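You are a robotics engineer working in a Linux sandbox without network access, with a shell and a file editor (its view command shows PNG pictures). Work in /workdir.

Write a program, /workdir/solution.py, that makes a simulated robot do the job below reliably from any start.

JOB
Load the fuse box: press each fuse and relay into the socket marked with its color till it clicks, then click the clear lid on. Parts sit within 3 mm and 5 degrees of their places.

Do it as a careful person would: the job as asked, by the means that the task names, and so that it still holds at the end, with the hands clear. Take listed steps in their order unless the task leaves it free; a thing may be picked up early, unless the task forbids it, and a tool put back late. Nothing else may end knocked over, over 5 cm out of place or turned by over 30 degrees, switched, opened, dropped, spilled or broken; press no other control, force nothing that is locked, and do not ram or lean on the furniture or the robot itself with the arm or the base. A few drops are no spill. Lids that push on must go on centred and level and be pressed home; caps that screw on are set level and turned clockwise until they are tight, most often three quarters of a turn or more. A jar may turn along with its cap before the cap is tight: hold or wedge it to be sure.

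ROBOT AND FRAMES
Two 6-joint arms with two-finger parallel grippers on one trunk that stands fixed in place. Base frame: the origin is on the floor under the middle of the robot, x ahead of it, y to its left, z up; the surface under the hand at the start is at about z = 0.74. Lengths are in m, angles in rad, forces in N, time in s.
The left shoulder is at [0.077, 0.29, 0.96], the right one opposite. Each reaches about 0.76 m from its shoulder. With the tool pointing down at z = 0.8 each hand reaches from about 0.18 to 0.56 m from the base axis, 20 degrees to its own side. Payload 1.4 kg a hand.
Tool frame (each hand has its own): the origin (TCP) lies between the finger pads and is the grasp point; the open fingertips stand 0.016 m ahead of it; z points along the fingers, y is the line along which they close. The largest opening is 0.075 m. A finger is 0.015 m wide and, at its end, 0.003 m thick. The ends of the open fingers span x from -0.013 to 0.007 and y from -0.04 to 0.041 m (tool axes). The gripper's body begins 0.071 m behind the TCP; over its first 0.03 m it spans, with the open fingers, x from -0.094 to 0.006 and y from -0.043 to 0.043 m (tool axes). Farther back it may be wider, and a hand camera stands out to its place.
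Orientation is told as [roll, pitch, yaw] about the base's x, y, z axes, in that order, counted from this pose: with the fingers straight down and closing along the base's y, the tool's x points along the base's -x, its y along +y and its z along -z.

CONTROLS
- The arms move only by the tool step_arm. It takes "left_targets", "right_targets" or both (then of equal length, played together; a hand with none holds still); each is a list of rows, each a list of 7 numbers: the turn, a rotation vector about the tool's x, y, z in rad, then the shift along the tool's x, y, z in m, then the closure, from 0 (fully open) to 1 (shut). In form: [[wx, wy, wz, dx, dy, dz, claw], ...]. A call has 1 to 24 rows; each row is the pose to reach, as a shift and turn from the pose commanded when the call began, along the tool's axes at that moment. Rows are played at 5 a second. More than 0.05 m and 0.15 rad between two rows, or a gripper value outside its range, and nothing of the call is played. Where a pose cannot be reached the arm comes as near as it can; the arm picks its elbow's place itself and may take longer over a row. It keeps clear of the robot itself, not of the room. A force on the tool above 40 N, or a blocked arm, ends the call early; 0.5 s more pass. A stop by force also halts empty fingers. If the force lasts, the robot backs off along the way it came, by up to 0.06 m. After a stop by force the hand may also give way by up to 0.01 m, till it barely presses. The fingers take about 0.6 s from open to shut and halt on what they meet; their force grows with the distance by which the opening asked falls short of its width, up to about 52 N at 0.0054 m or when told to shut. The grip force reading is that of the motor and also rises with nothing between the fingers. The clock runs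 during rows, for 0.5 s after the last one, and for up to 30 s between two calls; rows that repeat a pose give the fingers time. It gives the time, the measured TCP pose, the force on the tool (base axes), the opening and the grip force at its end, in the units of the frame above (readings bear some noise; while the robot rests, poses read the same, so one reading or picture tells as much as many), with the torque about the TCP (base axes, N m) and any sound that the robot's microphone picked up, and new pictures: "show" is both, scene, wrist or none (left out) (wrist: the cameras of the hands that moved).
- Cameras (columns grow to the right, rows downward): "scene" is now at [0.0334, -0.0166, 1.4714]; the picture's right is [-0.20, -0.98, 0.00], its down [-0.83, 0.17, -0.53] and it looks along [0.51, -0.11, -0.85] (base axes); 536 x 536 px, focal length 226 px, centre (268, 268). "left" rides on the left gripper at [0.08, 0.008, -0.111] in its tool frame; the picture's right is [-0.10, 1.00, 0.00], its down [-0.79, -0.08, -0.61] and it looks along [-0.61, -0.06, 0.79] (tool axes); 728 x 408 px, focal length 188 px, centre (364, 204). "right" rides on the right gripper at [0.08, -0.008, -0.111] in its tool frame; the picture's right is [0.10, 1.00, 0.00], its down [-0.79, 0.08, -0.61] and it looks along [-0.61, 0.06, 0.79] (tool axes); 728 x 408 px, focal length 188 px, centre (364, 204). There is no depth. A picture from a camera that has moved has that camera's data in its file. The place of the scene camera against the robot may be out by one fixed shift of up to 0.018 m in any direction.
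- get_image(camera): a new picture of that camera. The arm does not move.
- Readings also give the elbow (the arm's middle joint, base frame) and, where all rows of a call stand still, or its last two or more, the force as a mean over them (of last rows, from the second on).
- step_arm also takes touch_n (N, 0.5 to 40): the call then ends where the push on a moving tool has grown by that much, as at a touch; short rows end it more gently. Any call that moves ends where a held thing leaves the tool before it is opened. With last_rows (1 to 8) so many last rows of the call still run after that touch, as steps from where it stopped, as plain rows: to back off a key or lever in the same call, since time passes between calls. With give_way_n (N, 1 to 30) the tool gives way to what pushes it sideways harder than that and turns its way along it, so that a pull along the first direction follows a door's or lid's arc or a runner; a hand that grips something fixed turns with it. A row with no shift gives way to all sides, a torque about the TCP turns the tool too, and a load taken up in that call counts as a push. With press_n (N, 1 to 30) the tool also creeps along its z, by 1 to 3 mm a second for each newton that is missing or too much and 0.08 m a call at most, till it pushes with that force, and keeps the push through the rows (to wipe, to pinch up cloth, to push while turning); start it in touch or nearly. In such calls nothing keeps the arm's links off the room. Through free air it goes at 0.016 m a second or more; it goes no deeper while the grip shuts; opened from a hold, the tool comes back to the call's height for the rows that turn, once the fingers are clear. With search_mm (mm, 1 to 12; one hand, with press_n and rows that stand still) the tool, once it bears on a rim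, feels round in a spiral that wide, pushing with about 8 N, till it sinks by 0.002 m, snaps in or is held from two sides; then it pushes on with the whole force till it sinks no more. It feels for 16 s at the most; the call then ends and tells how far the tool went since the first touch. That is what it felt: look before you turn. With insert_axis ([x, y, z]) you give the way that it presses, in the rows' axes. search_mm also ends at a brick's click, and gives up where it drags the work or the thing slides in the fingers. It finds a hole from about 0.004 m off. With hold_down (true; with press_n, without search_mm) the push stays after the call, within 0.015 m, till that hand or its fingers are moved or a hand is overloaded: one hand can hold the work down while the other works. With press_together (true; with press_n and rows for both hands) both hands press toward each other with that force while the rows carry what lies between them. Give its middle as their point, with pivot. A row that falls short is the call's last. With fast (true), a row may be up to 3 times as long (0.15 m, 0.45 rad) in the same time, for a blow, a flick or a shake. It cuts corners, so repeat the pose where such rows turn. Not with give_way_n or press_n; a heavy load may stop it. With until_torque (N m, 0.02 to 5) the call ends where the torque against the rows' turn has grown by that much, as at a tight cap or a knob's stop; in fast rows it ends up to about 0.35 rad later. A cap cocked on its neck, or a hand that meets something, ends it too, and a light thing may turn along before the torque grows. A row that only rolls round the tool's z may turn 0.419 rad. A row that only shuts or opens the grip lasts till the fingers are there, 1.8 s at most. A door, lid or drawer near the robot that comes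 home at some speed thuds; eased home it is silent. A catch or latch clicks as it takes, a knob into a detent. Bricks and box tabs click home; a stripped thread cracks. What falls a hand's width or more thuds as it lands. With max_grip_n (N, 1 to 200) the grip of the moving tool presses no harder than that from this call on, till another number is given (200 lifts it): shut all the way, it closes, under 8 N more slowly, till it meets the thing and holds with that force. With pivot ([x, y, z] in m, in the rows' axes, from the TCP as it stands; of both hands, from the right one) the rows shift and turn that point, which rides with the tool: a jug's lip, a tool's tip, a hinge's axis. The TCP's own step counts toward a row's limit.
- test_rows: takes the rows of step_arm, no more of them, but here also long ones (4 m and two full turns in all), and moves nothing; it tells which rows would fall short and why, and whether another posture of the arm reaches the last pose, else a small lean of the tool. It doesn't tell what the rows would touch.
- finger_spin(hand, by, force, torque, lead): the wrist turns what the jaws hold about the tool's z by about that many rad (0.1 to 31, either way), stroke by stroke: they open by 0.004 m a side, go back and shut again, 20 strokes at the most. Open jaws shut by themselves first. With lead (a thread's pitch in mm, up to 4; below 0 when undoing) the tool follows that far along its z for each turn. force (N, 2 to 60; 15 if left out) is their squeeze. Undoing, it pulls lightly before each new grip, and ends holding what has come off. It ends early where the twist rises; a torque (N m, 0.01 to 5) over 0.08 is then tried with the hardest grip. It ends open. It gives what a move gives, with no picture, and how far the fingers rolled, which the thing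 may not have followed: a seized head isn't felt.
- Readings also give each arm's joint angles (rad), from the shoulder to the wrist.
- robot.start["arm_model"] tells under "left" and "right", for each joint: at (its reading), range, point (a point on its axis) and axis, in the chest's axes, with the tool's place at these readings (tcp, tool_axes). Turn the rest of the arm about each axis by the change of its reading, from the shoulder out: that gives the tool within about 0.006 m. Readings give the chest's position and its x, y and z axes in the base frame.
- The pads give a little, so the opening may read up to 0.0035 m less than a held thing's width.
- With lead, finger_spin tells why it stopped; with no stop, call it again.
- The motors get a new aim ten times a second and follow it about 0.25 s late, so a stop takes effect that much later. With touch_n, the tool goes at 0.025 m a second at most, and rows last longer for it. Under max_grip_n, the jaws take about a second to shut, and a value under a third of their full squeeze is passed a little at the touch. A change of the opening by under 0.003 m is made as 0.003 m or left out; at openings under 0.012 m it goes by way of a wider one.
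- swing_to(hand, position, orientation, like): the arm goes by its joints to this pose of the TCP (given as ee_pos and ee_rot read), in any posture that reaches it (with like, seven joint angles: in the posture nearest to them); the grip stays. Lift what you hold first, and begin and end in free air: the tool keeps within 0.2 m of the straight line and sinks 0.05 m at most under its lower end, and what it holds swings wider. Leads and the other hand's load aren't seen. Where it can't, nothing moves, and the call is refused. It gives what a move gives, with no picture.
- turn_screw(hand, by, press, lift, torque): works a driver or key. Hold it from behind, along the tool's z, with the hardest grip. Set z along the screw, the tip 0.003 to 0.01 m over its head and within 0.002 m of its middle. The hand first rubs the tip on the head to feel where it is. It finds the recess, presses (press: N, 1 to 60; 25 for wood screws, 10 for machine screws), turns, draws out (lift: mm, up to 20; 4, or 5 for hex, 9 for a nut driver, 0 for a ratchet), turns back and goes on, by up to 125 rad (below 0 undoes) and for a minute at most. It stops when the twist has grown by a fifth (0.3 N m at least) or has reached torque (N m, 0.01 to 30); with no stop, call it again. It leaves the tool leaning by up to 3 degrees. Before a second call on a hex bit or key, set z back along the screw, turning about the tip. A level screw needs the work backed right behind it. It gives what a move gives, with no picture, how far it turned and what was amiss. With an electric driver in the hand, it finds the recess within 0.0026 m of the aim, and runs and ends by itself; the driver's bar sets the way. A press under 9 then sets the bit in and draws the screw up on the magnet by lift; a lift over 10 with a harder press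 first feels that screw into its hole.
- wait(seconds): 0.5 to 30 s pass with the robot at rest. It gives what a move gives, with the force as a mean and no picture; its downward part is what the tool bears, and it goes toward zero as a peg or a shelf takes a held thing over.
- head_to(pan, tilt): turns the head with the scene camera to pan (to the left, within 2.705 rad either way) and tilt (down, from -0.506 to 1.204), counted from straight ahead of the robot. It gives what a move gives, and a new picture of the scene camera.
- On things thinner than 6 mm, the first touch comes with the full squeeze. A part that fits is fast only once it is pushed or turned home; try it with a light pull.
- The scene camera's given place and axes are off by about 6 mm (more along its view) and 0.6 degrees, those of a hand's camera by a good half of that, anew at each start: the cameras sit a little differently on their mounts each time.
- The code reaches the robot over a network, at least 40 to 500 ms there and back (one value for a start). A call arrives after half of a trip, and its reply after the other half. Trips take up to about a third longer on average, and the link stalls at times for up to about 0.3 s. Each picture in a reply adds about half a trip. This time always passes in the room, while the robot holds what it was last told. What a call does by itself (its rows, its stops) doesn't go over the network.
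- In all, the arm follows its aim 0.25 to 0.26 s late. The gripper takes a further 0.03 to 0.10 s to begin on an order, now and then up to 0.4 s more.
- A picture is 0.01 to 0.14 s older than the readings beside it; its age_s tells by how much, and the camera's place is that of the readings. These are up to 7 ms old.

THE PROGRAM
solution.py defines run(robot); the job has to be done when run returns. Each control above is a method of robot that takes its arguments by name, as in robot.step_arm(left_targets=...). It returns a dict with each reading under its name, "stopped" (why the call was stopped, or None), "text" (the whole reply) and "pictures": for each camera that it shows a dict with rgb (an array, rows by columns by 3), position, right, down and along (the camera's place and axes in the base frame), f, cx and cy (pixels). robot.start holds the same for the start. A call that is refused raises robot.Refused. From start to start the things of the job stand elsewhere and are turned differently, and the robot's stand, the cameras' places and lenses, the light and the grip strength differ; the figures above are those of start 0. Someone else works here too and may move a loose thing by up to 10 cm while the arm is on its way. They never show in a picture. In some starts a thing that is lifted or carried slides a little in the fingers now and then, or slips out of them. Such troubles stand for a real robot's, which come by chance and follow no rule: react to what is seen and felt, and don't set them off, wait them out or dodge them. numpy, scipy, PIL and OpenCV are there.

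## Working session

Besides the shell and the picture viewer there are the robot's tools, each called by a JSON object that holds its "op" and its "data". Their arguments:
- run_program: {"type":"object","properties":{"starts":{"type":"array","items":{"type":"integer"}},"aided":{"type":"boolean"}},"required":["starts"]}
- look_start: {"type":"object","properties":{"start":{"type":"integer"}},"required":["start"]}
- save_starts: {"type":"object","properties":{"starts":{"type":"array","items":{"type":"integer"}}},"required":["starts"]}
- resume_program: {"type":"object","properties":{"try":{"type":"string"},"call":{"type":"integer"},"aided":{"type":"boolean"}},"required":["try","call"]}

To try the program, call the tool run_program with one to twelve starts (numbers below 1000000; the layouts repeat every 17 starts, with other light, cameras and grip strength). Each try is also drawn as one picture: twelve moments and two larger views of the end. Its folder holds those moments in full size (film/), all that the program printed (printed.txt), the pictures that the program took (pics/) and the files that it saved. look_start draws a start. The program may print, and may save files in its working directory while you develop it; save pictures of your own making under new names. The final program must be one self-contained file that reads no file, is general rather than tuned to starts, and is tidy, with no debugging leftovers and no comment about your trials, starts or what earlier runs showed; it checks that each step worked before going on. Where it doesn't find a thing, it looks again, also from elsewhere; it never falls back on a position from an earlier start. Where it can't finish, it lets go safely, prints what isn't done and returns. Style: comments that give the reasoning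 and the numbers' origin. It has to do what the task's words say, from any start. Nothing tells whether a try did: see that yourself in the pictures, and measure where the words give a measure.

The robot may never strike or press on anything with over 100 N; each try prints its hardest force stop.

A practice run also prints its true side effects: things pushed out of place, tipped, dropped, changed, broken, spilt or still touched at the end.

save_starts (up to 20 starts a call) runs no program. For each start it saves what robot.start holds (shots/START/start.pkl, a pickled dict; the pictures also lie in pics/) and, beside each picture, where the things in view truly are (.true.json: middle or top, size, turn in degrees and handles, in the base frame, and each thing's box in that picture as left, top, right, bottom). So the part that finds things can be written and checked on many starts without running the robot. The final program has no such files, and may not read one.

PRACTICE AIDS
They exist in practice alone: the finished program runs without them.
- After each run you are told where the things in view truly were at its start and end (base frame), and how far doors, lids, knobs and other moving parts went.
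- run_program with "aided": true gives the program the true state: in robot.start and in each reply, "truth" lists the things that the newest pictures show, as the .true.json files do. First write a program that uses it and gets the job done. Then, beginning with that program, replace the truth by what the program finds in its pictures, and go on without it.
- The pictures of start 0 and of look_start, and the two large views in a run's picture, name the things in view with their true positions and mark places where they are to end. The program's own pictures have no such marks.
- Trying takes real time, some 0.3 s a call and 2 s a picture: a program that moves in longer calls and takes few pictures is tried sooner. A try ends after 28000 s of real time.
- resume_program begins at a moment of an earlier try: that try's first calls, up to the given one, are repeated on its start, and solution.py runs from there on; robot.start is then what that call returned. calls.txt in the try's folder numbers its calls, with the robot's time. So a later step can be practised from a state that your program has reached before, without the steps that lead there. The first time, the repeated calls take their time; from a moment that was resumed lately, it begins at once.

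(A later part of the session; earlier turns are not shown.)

```bash
cd /workdir; cat src/00*.py src/10_geometry.py src/20_equipment.py
```

```text
"""Load the fuse box: eight fuses, three relays, then the clear lid."""
import functools
import itertools

import cv2
import numpy as np
from scipy import ndimage
from scipy.sparse.csgraph import dijkstra
from scipy.spatial import ConvexHull
from scipy.spatial.transform import Rotation

MM = 0.001
DEG = np.pi / 180
UP = np.array([0.0, 0.0, 1.0])


# ---------------------------------------------------------------- rigid motions
# Poses are 4 x 4 matrices; all helpers also take stacks of them.

def pose(rotation=np.eye(3), position=(0, 0, 0)):
    rotation, position = np.asarray(rotation, float), np.asarray(position, float)
    out = np.zeros(np.broadcast_shapes(rotation.shape[:-2], position.shape[:-1]) + (4, 4))
    out[..., :3, :3], out[..., :3, 3], out[..., 3, 3] = rotation, position, 1
    return out


def shift(position):
    return pose(position=position)


def turn(axis, angle):
    """Rotation about the x (0), y (1) or z (2) axis."""
    angle = np.asarray(angle, float)
    i, j = (axis + 1) % 3, (axis + 2) % 3
    out = np.zeros(angle.shape + (4, 4))
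    out[..., axis, axis] = out[..., 3, 3] = 1
    out[..., i, i] = out[..., j, j] = np.cos(angle)
    out[..., j, i], out[..., i, j] = np.sin(angle), -np.sin(angle)
    return out


def inv(frame):
    back = np.swapaxes(frame[..., :3, :3], -1, -2)
    return pose(back, -(back @ frame[..., :3, 3:])[..., 0])


def apply(frame, points):
    """Points (n, 3), given in a frame, as seen from outside it."""
    return points @ np.swapaxes(frame[..., :3, :3], -1, -2) + frame[..., None, :3, 3]


def twist(frame):
    """Rotation vector and shift of one pose."""
    return np.r_[Rotation.from_matrix(frame[:3, :3]).as_rotvec(), frame[:3, 3]]


def untwist(six):
    six = np.asarray(six, float)
    return pose(Rotation.from_rotvec(np.array(six[..., :3])).as_matrix(), six[..., 3:])


def norm(vectors):
    return np.linalg.norm(vectors, axis=-1)


def unit(vectors):
    return vectors / np.maximum(norm(vectors), 1e-12)[..., None]


def grid(*axes):
    """All combinations of the given values, one array for each axis."""
    return [a.ravel() for a in np.meshgrid(*axes, indexing="ij")]


# ---------------------------------------------------------------- arm kinematics
# Link sizes and joint ranges are those of robot.start["arm_model"]. The six angles are:
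# swivel, shoulder, elbow, wrist pitch, wrist side tilt, roll.

ARM_BASE = {"left": np.array([0.06, 0.3, 0.96]), "right": np.array([0.06, -0.3, 0.96])}
SHOULDER_OUT, UPPER_ARM, WRIST_LINK = 0.02, 0.264, 0.074
FOREARM, FOREARM_BEND = np.hypot(0.245, 0.06), np.arctan2(0.06, 0.245)
WRIST_TO_TCP = np.array([0.044, 0.0, 0.1663])
TOOL_DOWN = pose(np.diag([-1.0, 1.0, -1.0]))
# The elbow is kept 0.2 rad short of straight, where small shifts would need large turns.
JOINT_LOW = np.array([-1.6, -1.0, FOREARM_BEND + 0.2, -1.536, -1.536, -2.059])
JOINT_HIGH = np.array([1.6, 2.059, 2.9, 1.536, 1.536, 2.059])


def arm_points(side, q):
    """Elbow, wrist pitch joint and wrist centre."""
    swivel, shoulder, elbow, pitch = np.moveaxis(q[..., :4], -1, 0)
    out = np.stack([np.cos(swivel), np.sin(swivel), 0 * swivel], -1)
    point, points = ARM_BASE[side] + SHOULDER_OUT * out, []
    for length, lean in ((UPPER_ARM, shoulder), (FOREARM, shoulder + elbow - FOREARM_BEND),
                         (WRIST_LINK, shoulder + elbow + pitch)):
        point = point + length * (np.sin(lean)[..., None] * out + np.cos(lean)[..., None] * UP)
        points.append(point)
    return points


def forward(side, q):
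    frame = (turn(2, q[..., 0]) @ turn(1, q[..., 1:4].sum(-1) - np.pi) @ turn(0, q[..., 4])
             @ turn(2, q[..., 5]) @ TOOL_DOWN)
    frame[..., :3, 3] = arm_points(side, q)[2] + frame[..., :3, :3] @ WRIST_TO_TCP
    return frame


def inverse(side, tool):
    """Joint angles (elbow up) for tool poses; out of reach shows as an elbow out of range."""
    wrist = tool[..., :3, 3] - tool[..., :3, :3] @ WRIST_TO_TCP - ARM_BASE[side]
    swivel = np.arctan2(wrist[..., 1], wrist[..., 0])
    m = turn(2, -swivel) @ tool @ TOOL_DOWN
    pitch = np.arctan2(m[..., 0, 2], m[..., 2, 2])
    out = np.hypot(wrist[..., 0], wrist[..., 1]) - SHOULDER_OUT + WRIST_LINK * np.sin(pitch)
    up = wrist[..., 2] + WRIST_LINK * np.cos(pitch)
    cosine = (out ** 2 + up ** 2 - UPPER_ARM ** 2 - FOREARM ** 2) / (2 * UPPER_ARM * FOREARM)
    bend = np.arccos(np.clip(cosine, -1, 1))
    shoulder = np.arctan2(out, up) - np.arctan2(FOREARM * np.sin(bend), UPPER_ARM + FOREARM * np.cos(bend))
    elbow = bend + FOREARM_BEND
    return np.stack([swivel, shoulder, elbow, pitch + np.pi - shoulder - elbow,
                     -np.arcsin(np.clip(m[..., 1, 2], -1, 1)), np.arctan2(m[..., 1, 0], m[..., 1, 1])], -1)


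def joint_room(q):
    """How far the nearest joint is from its end; below 0 the pose is out of reach."""
    return np.minimum(q - JOINT_LOW, JOINT_HIGH - q).min(-1)


def jacobian(side, q):
    """Turn (rows 0-2) and shift (rows 3-5) of the TCP in base axes for each joint."""
    here, step = forward(side, q), 1e-6
    moved = forward(side, q + step * np.eye(6))
    spin = Rotation.from_matrix(moved[:, :3, :3] @ here[:3, :3].T).as_rotvec()
    return np.c_[spin, moved[:, :3, 3] - here[:3, 3]].T / step


def gravity_load(q):
    """Rough gravity torque (N m) on each joint; it only scales the sag that is calibrated."""
    def energy(angles):
        elbow, wrist, _ = arm_points("left", angles)
        hand = apply(forward("left", angles), np.array([[-0.035, 0, -0.11]]))[..., 0, :]
        return 9.81 * (1.2 * elbow[..., 2] + 0.95 * wrist[..., 2] + 0.9 * hand[..., 2])
    q = q[..., None, :]
    return (energy(q + 1e-5 * np.eye(6)) - energy(q)) / 1e-5


# ---------------------------------------------------------------- shapes

def corners(x, y, z):
    """Corners (m) of a box whose three ranges are given in mm."""
    return np.array(list(itertools.product(x, y, z)), float) * MM


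class Solid:
    """A union of convex pieces, for clearance and line-of-sight checks.

    `points` lie along its edges, `step` mm apart (one value, or one for each piece).
    """

    def __init__(self, *pieces, step=10):
        self.planes, points = [], []
        for piece, spacing in zip(pieces, np.broadcast_to(step, len(pieces))):
            planes = np.unique(ConvexHull(piece).equations.round(6), axis=0)
            touches = np.abs(piece @ planes[:, :3].T + planes[:, 3]) < 1e-5
            self.planes.append(planes.astype(np.float32))
            points += [np.linspace(piece[i], piece[j], 2 + int(norm(piece[i] - piece[j]) / (spacing * MM)))
                       for i, j in itertools.combinations(range(len(piece)), 2) if (touches[i] & touches[j]).sum() > 1]
        self.points = np.unique(np.vstack(points).round(6), axis=0)
        self.low, self.high = self.points.min(0), self.points.max(0)
        self.box = corners(*np.c_[self.low, self.high] / MM)

    def distance(self, points):
        """Lower bound of the distance to points in the solid's frame; below 0 inside."""
        flat = points.reshape(-1, 3).astype(np.float32).T
        gaps = [(p[:, :3] @ flat + p[:, 3:]).max(0) for p in self.planes]
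        return np.min(gaps, 0).reshape(points.shape[:-1])

    def blocks(self, eye, points, grow=0.0):
        """Whether the solid, grown by a margin, lies between the eye and each point."""
        hidden = np.zeros(len(points), bool)
        for p in self.planes:
            start = (p[:, :3] @ eye + p[:, 3] - grow)[:, None]
            rate = p[:, :3] @ (points - eye).T
            cross = -start / np.where(np.abs(rate) < 1e-9, 1e-9, rate)
            enter = np.where(rate < 0, cross, 0).max(0)
            hidden |= enter < np.where(rate < 0, 1, np.minimum(cross, 1)).min(0)
        return hidden


def within(points, low, high):
    return ((points > low) & (points < high)).all(-1)


def clearance(points, things, limit=0.03):
    """Least distance (up to a limit) from each set of points (..., n, 3) to (pose, solid) things."""
    flat = points.reshape(-1, 3).astype(np.float32)
    gaps = np.full(len(flat), limit, np.float32)
    for frame, solid in things:
        box = apply(frame, solid.box)
        low, high = box.min(0) - limit, box.max(0) + limit
        near = np.flatnonzero((flat[:, 2] < high[2]) & (flat[:, 1] < high[1]) & (flat[:, 1] > low[1]))
        near = near[within(flat[near], low, high)]
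        if len(near):
            gaps[near] = np.minimum(gaps[near], solid.distance(apply(inv(frame), flat[near])))
    return gaps.reshape(points.shape[:-1]).min(-1)


def separation(frames, solid, things, limit=0.03):
    """Least distance (up to a limit) between the things and a solid in each of a stack of poses."""
    others, gaps = np.vstack([apply(frame, thing.points) for frame, thing in things]), []
    for i in range(0, len(frames), 200):
        chunk = frames[i:i + 200]
        points = apply(chunk, solid.points)
        near = others[within(others, points.min((0, 1)) - limit, points.max((0, 1)) + limit)]
        gaps.append(clearance(points, things, limit))
        if len(near):
            gaps[-1] = np.minimum(gaps[-1], clearance(apply(inv(chunk), near), [(np.eye(4), solid)], limit))
    return np.concatenate(gaps + [[]])


# The hand in its tool frame (mm). The tip is as the task gives it; the rest was measured in
# pictures from the other hand: a finger is a wedge, straight on the camera's side (+x) and
# flaring at 45 degrees on the other. Rows: z, least x, thickness.
FINGER_FRONT, FINGER_TIP, FULL_OPENING = 7, 16, 0.075
FINGER_PROFILE = [(16, -11, 3), (-10, -31, 7.5), (-31, -52, 15), (-52, -97, 24), (-71, -97, 26)]
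HAND_PIECES = [corners((-100, 10), (-50, 50), (-84, -52)),           # body and finger racks
               corners((-75, -13), (-31, 31), (-140, -84)),          # grip motor
               corners((-110, 22), (-66, 66), (-270, -135)),         # wrist motors, at any roll
               corners((-15, 75), (-12, 12), (-117, -105)),          # camera stalk
               np.array([(x, y, z) for x, z in ((88, -103), (105, -124), (88, -137), (71, -116))
                         for y in (-30, 30)]) * MM]                  # camera
LINK_RADIUS = 0.045
LINK = Solid(corners((-40, 40), (-40, 40), (-30, 290)), step=40)


@functools.cache
def hand_solid(opening_mm, whole):
    fingers, pieces = [], HAND_PIECES if whole else HAND_PIECES[:2]
    for sign, cuts in itertools.product((1, -1), zip(FINGER_PROFILE, FINGER_PROFILE[1:])):
        fingers.append(np.vstack([corners((back, FINGER_FRONT), sign * (opening_mm / 2 + np.array([0, thick])), (z,))
                                  for z, back, thick in cuts]))
    return Solid(*fingers, *pieces, step=[5, 12, 25, 40] * 2 + [25] * len(pieces))


def hand_shape(opening, whole=True):
    """The hand at an opening; if not whole, just what its own camera has in front of it."""
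    return hand_solid(round(float(opening) / MM), whole)
# ---------------------------------------------------------------- the equipment
# Sizes (mm) were measured in the hand cameras' pictures. The bench frame has its origin in
# the middle of the panel's top, x away from the robot and y to the left. Where the bench
# stands is found in the pictures.

MAT_Z, BOARD_Z, HOLDER_Z = -55, -40, -26
BOARD = ((-110, 190), (-340, 340), (MAT_Z, BOARD_Z))
HOLDER = ((-87.3, 126), (180, 332.5), (BOARD_Z, HOLDER_Z))
PANEL = ((-55, 55), (-117, 117), (BOARD_Z, 0))
NAME_PLATE = ((-104, -87.5), (-84.5, 84.5))
HOLDER_SLOTS = {"fuse": [(x, y) for x in (-60, 10) for y in (201, 238, 275, 312)],
                "relay": [(92, y) for y in (200, 256, 312)]}
FUSE_COLOURS = {"yellow": (215, 175, 25), "green": (35, 140, 60), "orange": (215, 85, 20),
                "red": (215, 35, 35), "blue": (60, 110, 235), "brown": (130, 75, 50),
                "white": (245, 245, 240), "purple": (160, 70, 215)}
RELAY_COLOURS = {"horn": (150, 150, 155), "fan": (40, 190, 175), "pump": (240, 110, 170)}
PANEL_GREY = np.array([60.0, 60.0, 60.0])
FUSE_ROWS, RELAY_ROWS = (3.5 - np.arange(8)) * 27, (1 - np.arange(3)) * 70
FUSE_SLOT_X, RELAY_SLOT_X = -17.5, 31.6

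FIXTURES = Solid(corners(*BOARD), corners(*HOLDER), corners(*PANEL),
                 corners((-59, 59), (-121, 121), (BOARD_Z, -10)),          # ledge for the lid
                 corners((-68, 68), (-142, 142), (BOARD_Z, -33)),          # foot plate
                 corners((-79, 79), (-101, 101), (BOARD_Z, -34)),          # stops round it
                 corners((-42, 42), (-155, 155), (BOARD_Z, -34)),
                 corners((-27, 27), (117, 136), (BOARD_Z, -18)), step=15)  # terminal studs
MAT = Solid(corners((-900, 900), (-1500, 1500), (-300, MAT_Z)), step=9999)
# The instruction leaflet (A3) stands right behind the board and leans back by 30 degrees.
LEAFLET = Solid(np.vstack([corners((203, 440), (-214, 214), (MAT_Z,)),
                           corners((354, 440), (-214, 214), (208,))]), step=25)
# In the base frame: the beam that carries the arms, the head's post, and the far ends of the
# table, where other papers stand.
ROOM = Solid(corners((-300, 170), (-900, 900), (600, 905)), corners((-150, 90), (-70, 70), (900, 1600)),
             corners((-300, 1300), (600, 1200), (600, 1300)), step=200)


class Edges:
    """Points along straight edges, each with the outward normals of its two faces.

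    An edge is part of the outline when just one of its faces is turned to the camera.
    `contrast` is the expected colour step inward, or zero where it is to be read off.
    """

    def __init__(self, rows):
        self.rows = np.asarray(rows, float).reshape(-1, 6, 3)
        self.points, self.along, self.inward, self.face, self.other, self.contrast = self.rows.transpose(1, 0, 2)

    def __add__(self, more):
        return Edges(np.vstack([self.rows, more.rows]))

    def __getitem__(self, keep):
        return Edges(self.rows[keep])

    def outline(self, eye):
        sight = eye - self.points
        return self[((sight * self.face).sum(1) > 0) != ((sight * self.other).sum(1) > 0)]


def line_edges(start, end, step, inward, face=UP, other=-UP, contrast=(0, 0, 0)):
    """Edge points every `step` mm, leaving out the blurred corners."""
    start, end = np.array(start, float), np.array(end, float)
    length = norm(end - start)
    along, trim = (end - start) / length, min(0.18 * length, 3.5)
    return Edges([[(start + s * along) * MM, along, inward, face, other, contrast]
                  for s in np.linspace(trim, length - trim, max(2, round(length / step)))])


def mark_edges(x, y, z, step, contrast):
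    """Edges of a rectangle printed on a level face."""
    ring = np.array([(x[0], y[0], z), (x[1], y[0], z), (x[1], y[1], z), (x[0], y[1], z)], float)
    return sum((line_edges(a, b, step, np.cross(UP, unit(b - a)), contrast=contrast)
                for a, b in zip(ring, np.roll(ring, -1, 0))), Edges([]))


def box_edges(box, step):
    edges, box, axes = Edges([]), np.array(box, float), np.eye(3)
    for k, a, b in itertools.product(range(3), (0, 1), (0, 1)):
        i, j = (k + 1) % 3, (k + 2) % 3
        face, other = axes[i] * (2 * a - 1), axes[j] * (2 * b - 1)
        foot = axes[i] * box[i, a] + axes[j] * box[j, b]
        edges += line_edges(foot + axes[k] * box[k, 0], foot + axes[k] * box[k, 1], step,
                            -face - other, face, other)
    return edges


def panel_marks():
    """The colour marks' edges, and spots of known colour for finding the panel at all."""
    edges, spots = Edges([]), []
    for y, colour in zip(FUSE_ROWS, FUSE_COLOURS.values()):
        edges += mark_edges((-52, -35.4), (y - 11.75, y + 11.75), 0, 5, colour - PANEL_GREY)
        spots += [(-43.7 + dx, y + dy, *colour) for dx in (-6, 6) for dy in (-9, 0, 9)]
        spots += [(x, y - 7, *PANEL_GREY) for x in (-30, -18, -6)]
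    for y, colour in zip(RELAY_ROWS, RELAY_COLOURS.values()):
        edges += mark_edges((2.7, 50.4), (y - 18.3, y + 18.3), 0, 6, colour - PANEL_GREY)
        edges += mark_edges((16.3, 46.8), (y - 15.15, y + 15.15), 0, 6, PANEL_GREY - colour)
        spots += [(x, y + dy, *colour) for x in (9, 31) for dy in (-16.5, 16.5)]
        spots += [(x, y, *colour) for x in (3.5, 15, 48.5)] + [(31, y + dy, *PANEL_GREY) for dy in (-27, 0, 27)]
    spots = np.array(spots)
    return edges, np.c_[spots[:, :2] * MM, 0 * spots[:, 0]], spots[:, 2:]


PANEL_EDGES, PANEL_SPOTS, PANEL_SPOT_COLOURS = panel_marks()
BENCH_EDGES = box_edges(BOARD, 12) + box_edges(HOLDER, 12) + mark_edges(*NAME_PLATE, BOARD_Z, 12, (-1, -1, -1))


def finger_edges():
    """Outline of the fully open fingers as their own camera sees it."""
    edges = Edges([])
    for sign in (1, -1):
        y = sign * FULL_OPENING / 2 / MM
        edges += line_edges((-10.1, y, 8), (-32.6, y, -22), 4, (0, sign, 0))
        edges += line_edges((7, y + sign * 1.4, 15), (7, y + sign * 5.9, -8), 3, (0, -sign, 0))
        edges += line_edges((7, y + sign * 5.5, -10), (7, y + sign * 14.4, -31), 4, (0, -sign, 0))
    return edges


FINGER_EDGES = finger_edges()


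class Part:
    """A fuse or relay. Its frame: origin in the middle of the body, z toward the head, x along the slots."""

    def __init__(self, name, kind, colour, slot):
        self.name, self.kind, self.colour = name, kind, np.array(colour, float)
        if kind == "fuse":
            half, self.pin_length = np.array([14.6, 4.45, 10.8]), 12.5
            self.pins = [((x - 4, x + 4), (-0.5, 0.5)) for x in (-8.15, 8.15)]
        else:
            half, self.pin_length = np.array([14.0, 14.0, 12.75]), 11.5
            self.pins = [((x - 3.15, x + 3.15), (y - 0.5, y + 0.5)) for x in (-8, 8) for y in (-8, 8)]
        box = np.c_[-half, half]
        self.pins = [(x, y, (-half[2] - self.pin_length, -half[2])) for x, y in self.pins]
        self.half, self.body, self.edges = half * MM, Solid(corners(*box), step=6), box_edges(box, 2.5)
        self.solid = Solid(corners(*box), *[corners(*pin) for pin in self.pins], step=[6] + [13] * len(self.pins))
        self.socket = shift(np.r_[slot, half[2]] * MM)        # seated, in the panel's frame
        self.pose = None                                      # in the bench frame, or in the hand that holds it
        self.seated = False

    def __str__(self):
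        return f"{self.name} {self.kind}"


def all_parts():
    return ([Part(name, "fuse", colour, (FUSE_SLOT_X, y)) for (name, colour), y in zip(FUSE_COLOURS.items(), FUSE_ROWS)]
            + [Part(name, "relay", colour, (RELAY_SLOT_X, y)) for (name, colour), y in zip(RELAY_COLOURS.items(), RELAY_ROWS)])cat: 'src/00*.py': No such file or directory
```

```bash
cd /workdir; cat src/30_pictures.py src/40_calibration.py
```

```text
# ---------------------------------------------------------------- pictures

RANDOM = np.random.default_rng(0)


class View:
    """One hand-camera picture; `camera` is its pose in the bench frame.

    `hands` are the robot's own shapes that may hide things, with poses in the camera's frame.
    """

    def __init__(self, picture, side):
        self.rgb, self.side = np.ascontiguousarray(picture["rgb"], np.uint8), side
        self.focal, self.centre = picture["f"], np.array([picture["cx"], picture["cy"]])
        self.size = np.array(self.rgb.shape[1::-1])
        self.camera, self.hands = np.eye(4), []

    def pixels(self, points):
        """Pixel places of points in the camera's frame."""
        return points[..., :2] / np.maximum(points[..., 2:], 1e-3) * self.focal + self.centre

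    def project(self, points):
        return self.pixels((points - self.camera[:3, 3]) @ self.camera[:3, :3])

    def sees(self, points, things=(), grow=0.003):
        """Whether bench points are in the picture and hidden by no hand and none of the things."""
        spot = self.project(points)
        seen = ((spot > 5) & (spot < self.size - 5)).all(1)
        hands = [(self.camera @ frame, solid) for frame, solid in self.hands]
        for items, margin in ((hands, grow), (things, -0.0015)):
            for frame, solid in items:
                back = inv(frame)
                seen[seen] = ~solid.blocks(apply(back, self.camera[None, :3, 3])[0], apply(back, points[seen]), margin)
        return seen


def sample(image, pixels):
    """Bilinear samples (..., channels) of a float image; pixel centres lie at halves."""
    flat = pixels.reshape(-1, 2).astype(np.float32) - 0.5
    padded = np.vstack([flat, np.zeros((1024 - len(flat) % 1024, 2), np.float32)]).reshape(-1, 1024, 2)
    values = cv2.remap(image, padded, None, cv2.INTER_LINEAR, borderMode=cv2.BORDER_REPLICATE)
    return values.reshape(padded.shape[0] * 1024, -1)[:len(flat)].reshape(pixels.shape[:-1] + (-1,))


def maximise(score, start, spread, first=2000, rounds=8, crowd=400, elite=12):
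    """Random search: scatter round the start, then ever closer round the best tries.

    `spread` is a matrix whose rows are the standard steps; `score` rates a stack of tries.
    """
    best = np.atleast_2d(start)
    for k in range(rounds):
        count, width = (first, 1.0) if k == 0 else (crowd, 0.45 * 0.68 ** (k - 1))
        steps = RANDOM.normal(size=(count, len(spread))) @ spread
        tries = np.vstack([best, best[RANDOM.integers(len(best), size=count)] + width * steps])
        values = np.concatenate([score(tries[i:i + 2000]) for i in range(0, len(tries), 2000)])
        best = tries[np.argsort(-values)[:max(2, elite - k)]]
    return best[0], values.max()


def edge_pixels(view, thing, edges):
    """Where edges show for a pose in the camera's frame, with directions along and inward."""
    spot = view.pixels(apply(thing, edges.points))
    along = unit(view.pixels(apply(thing, edges.points + 1e-4 * edges.along)) - spot)
    across = np.c_[-along[:, 1], along[:, 0]]
    inside = view.pixels(apply(thing, edges.points + 1e-4 * edges.inward)) - spot
    return spot, along, across * np.sign((inside * across).sum(1))[:, None]


def edge_strength(image, blur):
    """For each pixel, the squared slope of the log colours along x, mixed, and along y."""
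    logs = np.log(cv2.GaussianBlur(image, (0, 0), blur) + 20)
    dx, dy = (cv2.Sobel(logs, -1, *order, scale=blur / 8) for order in ((1, 0), (0, 1)))
    return np.dstack([(dx * dx).sum(2), 2 * (dx * dy).sum(2), (dy * dy).sum(2)])


def align_edges(view, strength, thing, edges, covariance):
    """The pose, within its uncertainty, that lays the most edges on edges of the picture."""
    x, y = edge_pixels(view, thing, edges)[2].T
    facing = np.c_[x * x, x * y, y * y].astype(np.float32)
    spread = np.linalg.cholesky(covariance).T

    def score(steps):
        slopes = (sample(strength, view.pixels(apply(thing @ untwist(steps @ spread), edges.points))) * facing).sum(-1)
        return np.tanh(np.sqrt(np.maximum(slopes, 0)) / 0.25).mean(1) - 0.002 * (steps ** 2).sum(1)

    return thing @ untwist(maximise(score, np.zeros(6), 1.3 * np.eye(6), first=2000, crowd=200)[0] @ spread)


def measure_edges(view, image, thing, edges, reach):
    """Look for each edge within `reach` pixels of where a pose (in the camera's frame) puts it.

    Returns the offsets found (pixels, inward), their change with the pose's twist, and which
    edges showed clearly.
    """
    points = apply(thing, edges.points)
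    spot, along, across = edge_pixels(view, thing, edges)
    steps = np.arange(-reach - 1.5, reach + 1.51, 0.25)
    lines = spot[:, None] + steps[:, None] * across[:, None]
    profile = (sample(image, lines + 0.6 * along[:, None]) + sample(image, lines - 0.6 * along[:, None])) / 2
    # A step that only darkens the background is most likely a shadow, so it counts less.
    outer, inner = profile[:, :5].mean(1), profile[:, -5:].mean(1)
    step = inner - outer
    step -= 0.6 * (step * unit(outer)).sum(1, keepdims=True) * unit(outer)
    step = np.where(edges.contrast.any(1, keepdims=True), edges.contrast, step)
    slope = 4 * ndimage.gaussian_filter1d((profile * unit(step)[:, None]).sum(-1), 2, axis=1, order=1)
    peaks = (slope[:, 1:-1] >= slope[:, :-2]) & (slope[:, 1:-1] > slope[:, 2:])
    k = 1 + (peaks * slope[:, 1:-1] * np.exp(-0.5 * (steps[1:-1] / reach) ** 2)).argmax(1)
    before, top, after = (slope[np.arange(len(k)), k + d] for d in (-1, 0, 1))
    offset = steps[k] + 0.125 * (before - after) / np.minimum(before - 2 * top + after, -1e-6)
    clear = (top > 4) & (np.abs(offset) < reach)
    push = np.c_[across, -(across * points[:, :2]).sum(1) / points[:, 2]] * view.focal / points[:, 2:]
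    push = push @ thing[:3, :3]
    return offset, np.c_[np.cross(edges.points, push), push], clear


def edge_system(offset, slope, clear, reach, noise):
    """Boil edge offsets down to six unit-noise equations (rows, misfit) for the pose's twist.

    Blur and glare may fatten or thin a whole outline by some 0.3 pixels. That must not be
    taken for a change of distance, so it is an unknown of its own, and is eliminated.
    """
    weight = clear / (1 + (offset / (0.35 * reach)) ** 2) / noise
    system = np.c_[np.ones(len(offset)), slope, offset] * weight[:, None]
    root = np.linalg.qr(np.vstack([system, np.diag([1 / 0.3] + [1e-6] * 7)]), mode="r")
    return root[1:7, 1:7], root[1:7, 7]


def find_panel(view, image, panel, covariance, things):
    """The panel's pose in the camera's frame, sought within the given uncertainty; or None."""
    vague = np.sqrt(covariance[3:, 3:].trace()) > 0.04
    seen = view.sees(apply(view.camera @ panel, PANEL_SPOTS), things) | vague
    if seen.sum() < 40:
        return None
    # Logarithms turn shadows into offsets, which the local mean brightness then takes out.
    logs = np.log(cv2.GaussianBlur(image, (0, 0), 1.2) + 15)
    bright = logs.mean(2)
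    logs -= (bright + cv2.GaussianBlur(bright, (0, 0), 8))[..., None] / 2
    wanted = np.log(PANEL_SPOT_COLOURS[seen] + 15).astype(np.float32)
    wanted -= wanted.mean(1, keepdims=True) / 2
    wanted -= wanted.mean(0)

    def correlation(twists):
        colours = sample(logs, view.pixels(apply(panel @ untwist(twists), PANEL_SPOTS[seen])))
        colours -= colours.mean(1, keepdims=True)
        return (colours * wanted).sum((1, 2)) / (np.linalg.norm(colours, axis=(1, 2)) + 0.5)

    spread = np.linalg.cholesky(1.5 * covariance + np.diag([0.005] * 3 + [0.0015] * 3) ** 2).T
    best, _ = maximise(correlation, np.zeros(6), spread, first=60000 if vague else 1500, crowd=200)
    if vague:
        best, _ = maximise(correlation, best, np.diag([0.07] * 3 + [0.006] * 3), first=3000)
    edges = PANEL_EDGES[view.sees(apply(view.camera @ panel, PANEL_EDGES.points), things) | vague]
    panel = panel @ untwist(best)
    for reach in (3.0, 2.5, 2.0, 1.5, 1.5):
        offset, slope, clear = measure_edges(view, image, panel, edges, reach)
        rows, misfit = edge_system(offset, slope, clear, reach, 0.7)
        damped = np.vstack([rows, np.linalg.inv(spread).T])
        panel = panel @ untwist(np.linalg.lstsq(damped, np.r_[misfit, np.zeros(6)], rcond=None)[0])
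    return panel if np.mean(clear & (np.abs(offset) < 0.8)) > 0.6 else None
# ---------------------------------------------------------------- where everything truly is

SIDES = ("left", "right")


class Calibration:
    """Kalman filter over the arms' errors, the bench's place and the part being worked on.

    The readings come from the motors, so each true joint angle is taken as the reading plus
    an offset, a sag with the gravity torque, play that gravity takes up, play that trails the
    last motion, and a small rest that changes as the joint moves. Every picture corrects all
    of it from the edges of the panel's marks, the board, the fingers and the part.
    """

    OFFSET, SAG, DROOP, TRAIL, MOUNT, REST, FOOT = (np.arange(6) + 6 * k for k in range(7))
    ARM = {"left": 0, "right": 42}
    BENCH, PANEL, PART = (np.arange(6) + k for k in (84, 90, 96))
    REST_SIGMA = np.array([2.0, 1.5, 1.5, 1.5, 2.0, 2.5]) * 1e-3
    PANEL_SIGMA = np.array([1e-4, 1e-4, 0.004, 0.0006, 0.0006, 1e-5])      # it is loose between stops

    def __init__(self, mounts, bench):
        arm = np.r_[[0.035] * 6, 1e-4, 0.003, 0.005, 0.02, 0.02, 0.02, 1e-4, 1e-4, 1e-4, [0.004] * 3,
                    [0.003] * 6, [0.006] * 3, [0.003, 0.003, 0.005], self.REST_SIGMA, [0.005] * 3, [0.004] * 3]
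        self.sigma = np.r_[arm, arm, 0.001, 0.001, 0.06, 0.04, 0.09, 0.002, self.PANEL_SIGMA, [1e-4] * 6]
        self.state, self.covariance = np.zeros(len(self.sigma)), np.diag(self.sigma ** 2)
        self.mounts, self.rough_bench = mounts, bench
        self.q, self.trail = {}, {side: np.zeros(6) for side in SIDES}
        self.part_frame, self.rough_part = "bench", np.eye(4)

    def follow(self, side, q):
        """Take up new joint readings."""
        travel = q - self.q.get(side, q)
        self.q[side] = q
        self.trail[side] = np.clip(self.trail[side] + travel / 0.004, -1, 1)
        self.fade(self.REST + self.ARM[side], np.exp(-np.abs(travel) / 0.1 - np.abs(travel).max() / 0.5))

    def fade(self, index, keep):
        """Let some of the state drift back toward its first, unknown condition."""
        scale = np.ones(len(self.state))
        scale[index] = keep
        self.state *= scale
        self.covariance = self.covariance * np.outer(scale, scale) + np.diag((1 - scale ** 2) * self.sigma ** 2)

    def track(self, frame, part, sigma):
        """Begin to estimate a part's pose, given in the frame that carries it."""
        self.part_frame, self.rough_part, self.sigma[self.PART] = frame, part, sigma
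        self.fade(self.PART, 0)

    def joint_errors(self, side, q, trail, state):
        arm, load = state[..., self.ARM[side]:], gravity_load(q)
        return (arm[..., self.OFFSET] + arm[..., self.SAG] * load + arm[..., self.DROOP] * np.tanh(load / 0.1)
                + arm[..., self.TRAIL] * trail + arm[..., self.REST])

    def frames(self, state=None):
        """Poses of the hands, cameras, panel and part in the bench frame."""
        state = self.state if state is None else state
        base = inv(self.rough_bench @ untwist(state[..., self.BENCH]))
        out = {"base": base, "bench": np.broadcast_to(np.eye(4), base.shape), "panel": untwist(state[..., self.PANEL])}
        for side, q in self.q.items():
            out[side + " base"] = (base @ shift(ARM_BASE[side]) @ untwist(state[..., self.FOOT + self.ARM[side]])
                                   @ shift(-ARM_BASE[side]))
            out[side] = out[side + " base"] @ forward(side, q + self.joint_errors(side, q, self.trail[side], state))
            out[side + " camera"] = out[side] @ self.mounts[side] @ untwist(state[..., self.MOUNT + self.ARM[side]])
        out["part"] = out[self.part_frame] @ self.rough_part @ untwist(state[..., self.PART])
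        return out

    def relative(self, viewer, names, state):
        """Poses of frames as another frame sees them, with their twists' change with the state."""
        frames, out = self.frames(state + 1e-6 * np.vstack([0 * state, np.eye(len(state))])), {}
        for name in names:
            poses = inv(frames[viewer]) @ frames[name]
            change = inv(poses[0]) @ poses[1:]
            out[name] = poses[0], np.c_[change[:, 2, 1], change[:, 0, 2], change[:, 1, 0], change[:, :3, 3]].T / 1e-6
        return out

    def solve(self, state, rows, misfit):
        """One Gauss-Newton step from `state` for measurements scaled to unit noise."""
        gain = self.covariance @ rows.T
        gain = np.linalg.solve(rows @ gain + np.eye(len(rows)), gain.T).T
        return self.state + gain @ (misfit + rows @ (state - self.state)), self.covariance - gain @ rows @ self.covariance

    def pulled(self, viewer, name, target):
        """The state that most cheaply shows a frame at a target pose; a start for the edge fit."""
        state, weight = self.state, 1 / np.array([0.002] * 3 + [0.0001] * 3)
        for _ in range(3):
            thing, change = self.relative(viewer, [name], state)[name]
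            state, _ = self.solve(state, weight[:, None] * change, weight * twist(inv(thing) @ target))
        return state

    def spread(self, viewer, name):
        """A frame's pose as another frame sees it, and the covariance of its twist."""
        thing, change = self.relative(viewer, [name], self.state)[name]
        return thing, change @ self.covariance @ change.T + 1e-10 * np.eye(6)

    def fit(self, views, state, shown, noise):
        """Fit the state to edges in pictures from one camera pose. `shown` names each frame's edges.

        Returns the share of each frame's edges that lie where they belong, and keeps the
        result if that is enough for one of them.
        """
        images, found = [view.rgb.astype(np.float32) for view in views], {}
        for reach in (2.5, 2.0, 1.5, 1.5):
            rows, misfit = [np.zeros((1, len(state)))], [[0.0]]
            for name, (thing, change) in self.relative(views[0].side + " camera", shown, state).items():
                offset, slope, clear = (np.concatenate(column) for column in zip(
                    *[measure_edges(view, image, thing, shown[name], reach) for view, image in zip(views, images)]))
                found[name] = np.mean(clear & (np.abs(offset) < 0.8))
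                system = edge_system(offset, slope, clear, reach, noise)
                rows.append(system[0] @ change)
                misfit.append(system[1])
            state, covariance = self.solve(state, np.vstack(rows), np.concatenate(misfit))
        if max(found.values(), default=0) < 0.45:
            return {}
        self.state, self.covariance = state, (covariance + covariance.T) / 2
        return found

    def fit_fingers(self, views):
        """Find how a camera sits on its mount: its open fingers are all that stays put in its pictures."""
        side = views[0].side
        strength = np.median([edge_strength(view.rgb.astype(np.float32), 1.2) for view in views], axis=0)
        hand, covariance = self.spread(side + " camera", side)
        hand = align_edges(views[0], strength, hand, FINGER_EDGES, 2 * covariance)
        return self.fit(views, self.pulled(side + " camera", side, hand), {side: FINGER_EDGES}, 1.5)

    def correct(self, view, things):
        """Correct the state from the panel and the bench in a picture."""
        camera, image, state = view.side + " camera", view.rgb.astype(np.float32), self.state

        def visible(name, edges):
            frames = self.frames(state)
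            view.camera = frames[camera]
            edges = edges.outline((inv(frames[name]) @ view.camera)[:3, 3])
            return edges[view.sees(apply(frames[name], edges.points), things)]

        bench_edges = visible("bench", BENCH_EDGES)
        panel, (bench, covariance) = find_panel(view, image, *self.spread(camera, "panel"), things), self.spread(camera, "bench")
        if panel is not None:
            state = self.pulled(camera, "panel", panel)
        elif np.sqrt(covariance[3:, 3:].trace()) > 0.015:
            return {}                    # too unsure to tell one edge from the next
        elif len(bench_edges.rows) > 30:
            state = self.pulled(camera, "bench", align_edges(view, edge_strength(image, 1.2), bench, bench_edges, covariance))
        shown = {"panel": visible("panel", PANEL_EDGES), "bench": visible("bench", BENCH_EDGES)}
        # Edges are good to about 0.3 pixels, but neighbours err together.
        return self.fit([view], state, {name: edges for name, edges in shown.items() if len(edges.rows) > 15}, 0.8)
```

```bash
cd /workdir; cat src/50_motion.py src/60_survey.py
```

```text
# ---------------------------------------------------------------- moving the arms

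class Setback(Exception):
    """A step did not work out; the caller looks again and tries anew."""


def other(side):
    return SIDES[side == "left"]


def reported_pose(reply, side):
    return pose(Rotation.from_euler("xyz", reply[side + "_ee_rot"]).as_matrix(), reply[side + "_ee_pos"]) @ TOOL_DOWN


class Hand:
    """What is known of one arm besides its calibration."""

    # Friction makes each joint stop this far (rad) short of its aim, whichever way it moves.
    DEAD_BAND = np.array([4.0, 14.0, 9.0, 10.5, 9.0, 7.0]) * 1e-3

    def __init__(self):
        self.aim = None                   # the commanded pose; None after a stop has changed it
        self.heading = np.zeros(6)        # the way each joint was last driven, -1 to 1
        self.band = self.DEAD_BAND.copy()
        self.claw, self.opening, self.force = 0.0, FULL_OPENING, np.zeros(3)
        self.held = None


class Rig:
    """Both arms, moved in true poses of the bench frame and kept clear of what is known to be there."""

    PARKED = {"left": np.array([0.1, -0.15, 1.75, 1.35, 0, 0]), "right": np.array([-0.1, -0.15, 1.75, 1.35, 0, 0])}
    TRAVEL_MARGIN = 0.012

    def __init__(self, robot):
        self.robot, self.hands, self.loose, mounts = robot, {side: Hand() for side in SIDES}, [], {}
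        for side in SIDES:
            picture = robot.start["pictures"][side]
            axes = Rotation.from_matrix(np.c_[picture["right"], picture["down"], picture["along"]]).as_matrix()
            mounts[side] = inv(reported_pose(robot.start, side)) @ pose(axes, picture["position"])
        # The search for the panel starts from the middle of the table in front of the robot.
        self.calibration = Calibration(mounts, shift([0.5, -0.12, 0.74 - MAT_Z * MM]))
        self.unseen = [(np.eye(4), Solid(corners((-900, 900), (-1500, 1500), (-300, 50)), step=9999))]
        self.absorb(robot.start)

    def absorb(self, reply):
        for side, hand in self.hands.items():
            self.calibration.follow(side, inverse(side, reported_pose(reply, side)))
            hand.opening, hand.force = reply[side + "_width"], np.array(reply[side + "_force"])
        self.frames = self.calibration.frames()
        return reply

    # ---- true angles and readings

    def angles(self, side, tool=None):
        """True joint angles for tool poses, or for the present one."""
        return inverse(side, inv(self.frames[side + " base"]) @ (self.frames[side] if tool is None else tool))

    def tool(self, side, angles):
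        return self.frames[side + " base"] @ forward(side, angles)

    def readings(self, side, angles):
        """What the motors will read when the joints truly stand at these angles."""
        calibration = self.calibration
        trail = np.clip(calibration.trail[side] + (angles - self.angles(side)) / 0.004, -1, 1)
        return angles - calibration.joint_errors(side, angles, trail, calibration.state)

    def room(self, side, tool):
        """Joint travel left at tool poses, less what the friction lead takes."""
        angles = self.angles(side, tool)
        offset = self.calibration.state[Calibration.OFFSET + Calibration.ARM[side]]
        return np.minimum(joint_room(angles), joint_room(angles - offset) - 0.025)

    # ---- obstacles

    def arm_shapes(self, side, loaded=True):
        hand, base = self.hands[side], self.frames[side + " base"]
        shapes = [(self.frames[side], hand_shape(hand.opening))]
        if hand.held and loaded:
            shapes.append((self.frames[side] @ hand.held.pose, hand.held.solid))
        joints = [ARM_BASE[side]] + arm_points(side, self.angles(side))
        for a, b in zip(joints, joints[1:3]):
            across = unit(np.cross(UP, joints[3] - joints[0]))
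            shapes.append((base @ pose(np.c_[np.cross(across, unit(b - a)), across, unit(b - a)], a), LINK))
        return shapes

    def resting(self, but=()):
        held = [hand.held for hand in self.hands.values()]
        return [(thing.pose, thing.solid) for thing in self.loose
                if thing.pose is not None and thing not in held and thing not in but]

    def scenery(self, but=()):
        fixed = [(np.eye(4), solid) for solid in (MAT, FIXTURES, LEAFLET)] + [(self.frames["base"], ROOM)]
        return fixed + self.unseen + self.resting(but)

    def gaps(self, side, angles, things):
        """Clearance of the arm, with what it holds, at each of a stack of true angles."""
        hand, tools = self.hands[side], self.tool(side, angles)
        gaps = separation(tools, hand_shape(hand.opening), things)
        if hand.held:
            gaps = np.minimum(gaps, separation(tools @ hand.held.pose, hand.held.solid, things))
        elbow, wrist, _ = arm_points(side, angles)
        forearm = apply(self.frames[side + " base"], np.linspace(elbow, wrist, 6, axis=1))
        return np.minimum(gaps, clearance(forearm, things, LINK_RADIUS + 0.03) - LINK_RADIUS)

    def route(self, side, goal):
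        """Corners of a clear path in joint space, from a lazily checked road map; or None."""
        things, start = self.scenery() + self.arm_shapes(other(side)), self.angles(side)
        lever = np.array([0.5, 0.5, 0.4, 0.25, 0.2, 0.12])
        end_gaps = self.gaps(side, np.array([start, goal]), things)

        def passable(a, b):
            points = np.linspace(a, b, 3 + int(np.abs(b - a) @ lever / 0.012))
            # An end that is itself close to something may be left and reached all the same.
            need = np.minimum(*[gap - 0.001 + 0.08 * np.abs(points - end) @ lever
                                for gap, end in zip(end_gaps, (start, goal))])
            return (self.gaps(side, points, things) > np.minimum(need, self.TRAVEL_MARGIN)).all()

        if passable(start, goal):
            return np.array([start, goal])
        for count in (60, 250):
            ends = self.tool(side, np.array([start, goal]))
            raised = self.angles(side, np.concatenate([shift(UP * h) @ ends for h in (0.03, 0.07, 0.13)]
                                                      + [ends @ shift(-UP * h) for h in (0.04, 0.1)]))
            mixes = RANDOM.dirichlet([0.6, 0.6, 0.4], count) @ np.array([start, goal, self.PARKED[side]])
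            nodes = np.vstack([raised, self.PARKED[side], mixes + RANDOM.normal(size=(count, 6)) * 0.2])
            nodes = nodes[joint_room(nodes) > 0.09]
            nodes = np.vstack([start, goal, nodes[self.gaps(side, nodes, things) > 1.5 * self.TRAVEL_MARGIN]])
            cost = norm((nodes[:, None] - nodes) * lever) + 0.02
            checked = set()
            for _ in range(count):
                distance, back = dijkstra(cost, indices=0, return_predecessors=True)
                if np.isinf(distance[1]):
                    break
                path = [1]
                while path[-1]:
                    path.append(back[path[-1]])
                for i, j in zip(path, path[1:]):
                    if (i, j) not in checked and not passable(nodes[i], nodes[j]):
                        cost[i, j] = cost[j, i] = np.inf
                        break
                    checked.add((i, j))
                else:
                    return nodes[path[::-1]]
        return None

    # ---- commands

    def know_aim(self, side):
        """Rows count from the commanded pose. A swing to where the hand is makes that known."""
        hand = self.hands[side]
        if hand.aim is None:
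            hand.aim, hand.heading = forward(side, self.calibration.q[side]), np.zeros(6)
            angles = Rotation.from_matrix((hand.aim @ TOOL_DOWN)[:3, :3]).as_euler("xyz")
            try:
                self.absorb(self.robot.swing_to(hand=side, position=hand.aim[:3, 3].tolist(), orientation=angles.tolist()))
            except self.robot.Refused:
                pass                     # close by the other hand; a stop leaves the aim about here anyway

    def send(self, side, aims, claws=None, **options):
        """Command poses, one a row. Returns the last reply; a stop ends it early."""
        self.know_aim(side)
        hand = self.hands[side]
        claws = np.broadcast_to(hand.claw if claws is None else claws, len(aims))
        for i in range(0, len(aims), 24):
            rows = [[*twist(inv(hand.aim) @ aim).tolist(), float(claw)] for aim, claw in zip(aims[i:i + 24], claws[i:])]
            reply = self.absorb(self.robot.step_arm(**{side + "_targets": rows}, **options))
            hand.aim, hand.claw = aims[i + len(rows) - 1], rows[-1][6]
            reply["cut short"] = bool(reply["stopped"]) or "out of reach" in reply["text"]
            if reply["cut short"] or "press_n" in options:
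                hand.aim = None
                break
        return reply

    def follow(self, side, path, pace=1.0, **options):
        """Move through true joint angles, each joint aiming ahead by its dead band.

        `pace` is the share of the top speed. The end is eased so that no joint overshoots.
        """
        self.know_aim(side)
        hand, now = self.hands[side], self.calibration.q[side]
        path = np.vstack([np.linspace(a, b, 8, endpoint=False) for a, b in zip(path, path[1:])] + [path[-1]])
        tools = forward(side, path)
        steps = np.array([twist(step) for step in inv(tools[:-1]) @ tools[1:]])
        # A row may be 0.15 rad and 0.05 m long; a third of that is left for the lead.
        length = np.r_[0, np.cumsum(np.maximum(norm(steps[:, :3]) / 0.105, norm(steps[:, 3:]) / 0.032) / pace + 1e-9)]
        speed = np.r_[0.4, np.ones(int(length[-1])), 0.45, 0.15]
        stations = np.cumsum(speed) / speed.sum() * length[-1]
        goals = self.readings(side, np.stack([np.interp(stations, length, column) for column in path.T], -1))
        aims, heading = [], 0.7 * hand.heading
        for before, goal in zip(np.vstack([now, goals]), goals):
            heading = np.clip(heading + (goal - before) / 0.0005, -1, 1)
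            aims.append(np.clip(goal + heading * hand.band, JOINT_LOW - [0, 0, 0.1, 0, 0, 0] + 0.003, JOINT_HIGH - 0.003))
        hand.heading = heading
        return self.send(side, forward(side, np.array(aims)), **options)

    def travel(self, side, goal, **options):
        """Go to true joint angles by a clear path."""
        path = self.route(side, goal)
        if path is None:
            raise Setback(f"no clear path for the {side} arm")
        if self.follow(side, path, **options)["cut short"]:
            raise Setback(f"the {side} arm was stopped on its way")

    def straight(self, start, goal, count=8):
        """Tool poses along a straight line."""
        return start @ untwist(np.linspace(0, 1, count)[:, None] * twist(inv(start) @ goal))

    def slide(self, side, goal, pace=0.4, **options):
        """Move the tool along a straight line."""
        return self.follow(side, self.angles(side, self.straight(self.frames[side], goal)), pace, **options)

    def settle(self, side, goal, tolerance=(0.001, 0.001, 0.0015), tries=4):
        """Slide to a pose and correct until the readings are within a tolerance along the bench's axes."""
        for _ in range(tries):
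            if self.slide(side, goal, 0.3)["cut short"]:
                raise Setback(f"the {side} hand met something")
            if (np.abs(self.frames[side][:3, 3] - goal[:3, 3]) < tolerance).all():
                break

    def grip(self, side, opening, **options):
        """Set the fingers; 0 shuts them on what is between them."""
        self.know_aim(side)
        return self.send(side, [self.hands[side].aim], np.clip(1 - opening / FULL_OPENING, 0, 1), **options)

    # ---- looking

    def hands_in_view(self, side):
        shapes = [(self.frames[side], hand_shape(self.hands[side].opening, False))] + self.arm_shapes(other(side), False)
        return [(inv(self.frames[side + " camera"]) @ frame, solid) for frame, solid in shapes]

    def look(self, side):
        """Take a picture with one hand's camera, and let it correct the calibration."""
        view = View(self.robot.get_image(camera=side)["pictures"][side], side)
        view.hands = self.hands_in_view(side)
        carried = [(self.frames[s] @ hand.held.pose, hand.held.solid) for s, hand in self.hands.items() if hand.held]
        view.found = self.calibration.correct(view, [(np.eye(4), FIXTURES)] + self.resting() + carried)
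        self.frames = self.calibration.frames()
        view.camera, view.hands = self.frames[side + " camera"], self.hands_in_view(side)
        return view

    def viewpoints(self, side, targets, distance, elevation=(40, 90), count=3000, keep=150):
        """True angles and camera poses of clear places from which a target shows beside the fingers."""
        targets = np.atleast_2d(targets)[RANDOM.integers(len(np.atleast_2d(targets)), size=count)]
        rise, bearing = RANDOM.uniform(*elevation, count) * DEG, RANDOM.uniform(-np.pi, np.pi, count)
        sight = turn(2, bearing) @ turn(1, np.pi / 2 + rise) @ turn(2, RANDOM.uniform(-np.pi, np.pi, count))
        # The fingers fill the picture's lower half; the target is put 15 to 38 degrees above the middle.
        aside = turn(1, RANDOM.uniform(-25, 25, count) * DEG) @ turn(0, -RANDOM.uniform(15, 38, count) * DEG)
        cameras = shift(targets) @ sight @ shift(-RANDOM.uniform(*distance, count)[:, None] * UP) @ aside
        tools = cameras @ inv(self.frames[side + " camera"]) @ self.frames[side]
        good = np.flatnonzero(self.room(side, tools) > 0.08)[:keep]
        angles = self.angles(side, tools[good])
        clear = self.gaps(side, angles, self.scenery() + self.arm_shapes(other(side))) > 1.3 * self.TRAVEL_MARGIN
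        return angles[clear], cameras[good][clear]
# ---------------------------------------------------------------- surveying the table

def surface_height(points):
    """Height of the mat, board, holder or panel under bench points."""
    height = np.full(points.shape[:-1], MAT_Z * MM)
    for box in np.array([BOARD, HOLDER, PANEL]) * MM:
        height[within(points[..., :2], *box[:2].T)] = box[2, 1]
    return height


def park(rig, side):
    if np.abs(rig.angles(side) - rig.PARKED[side]).max() > 0.1:
        rig.travel(side, rig.PARKED[side])


def calibrate(rig, side):
    """Look at the panel from at least four postures that differ widely; returns the pictures."""
    postures, views = [rig.PARKED[side]], []
    for _ in range(14):
        unsure = np.sqrt(rig.calibration.covariance.diagonal()[Calibration.BENCH[3:]])
        lost = unsure.max() > 0.02
        target = RANDOM.normal(size=3) * unsure * (0.6 if len(postures) > 1 else 0)
        angles, _ = rig.viewpoints(side, target, (0.27, 0.36) if lost else (0.19, 0.34), (55 if lost else 35, 90), 9000)
        if not len(angles):
            continue
        novelty = norm((angles[:, None] - postures) * [2, 2, 1.5, 1, 1, 0.6]).min(1)
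        postures.append(angles[novelty.argmax() if views else novelty.argmin()])
        rig.travel(side, postures[-1])
        view = rig.look(side)
        if view.found.get("panel", 0) > 0.55:
            views.append(view)
        if len(views) >= 4 and rig.calibration.fit_fingers(views):
            rig.frames = rig.calibration.frames()
            return views
    raise Setback(f"the {side} camera does not find the fuse panel")


def table_spots(rig):
    """Bench points, 35 mm apart, that cover the table as far as the arms reach."""
    x, y = grid(np.arange(0.27, 0.8, 0.035), np.arange(-0.62, 0.43, 0.035))
    spots = apply(rig.frames["base"], np.c_[x, y, 0 * x + 0.74])
    spots[:, 2] = surface_height(spots) + 0.008
    return spots[LEAFLET.distance(spots) > 0.005]


def sharpness(view, spots):
    """Pixels for each mm of table at the spots, 0 where they are hidden."""
    middle = view.project(spots)
    dx, dy = (view.project(spots + step) - middle for step in np.eye(3)[:2] * MM)
    scale = np.sqrt(np.abs(dx[:, 0] * dy[:, 1] - dx[:, 1] * dy[:, 0]))
    slant = unit(view.camera[:3, 3] - spots)[:, 2]
    return scale * (slant > 0.45) * view.sees(spots, [(np.eye(4), FIXTURES), (np.eye(4), LEAFLET)])


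def cover(rig, side, spots, views, most, need=2.0):
    """Take pictures, the most useful first, till each spot has been seen well `need` times."""
    def worth(view):
        return np.clip((sharpness(view, spots) - 0.35) / 0.45, 0, 1)     # 0.8 px/mm shows a fuse's blades

    missing = need - sum(worth(view) for view in views)
    trial = View(rig.robot.start["pictures"][side], side)
    trial.hands, taken = rig.hands_in_view(side)[:1], []
    while len(taken) < most and (missing > 0.3).any():
        angles, cameras = rig.viewpoints(side, spots[missing > 0.3], (0.17, 0.33), (35, 90), 4000)
        gains = []
        for goal, trial.camera in zip(angles, cameras):
            gains.append(np.minimum(worth(trial), np.maximum(missing, 0) ** 2 / need).sum()
                         / (4 + np.abs(goal - rig.angles(side)).max()) * 4)
        if max(gains, default=0) < 0.02 * len(spots):
            break
        rig.travel(side, angles[np.argmax(gains)])
        taken.append(rig.look(side))
        missing = missing - worth(taken[-1])
    return taken


def survey(rig):
    """Calibrate both arms and picture the whole table."""
    views = []
    park(rig, "left")
    for side in SIDES[::-1]:
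        views += calibrate(rig, side)
        spots = table_spots(rig)
        across = apply(inv(rig.frames["base"]), spots)[:, 1]
        views += cover(rig, side, spots[across < -0.1] if side == "right" else spots[across > -0.3], views, 6)
        park(rig, side)
    return views
```

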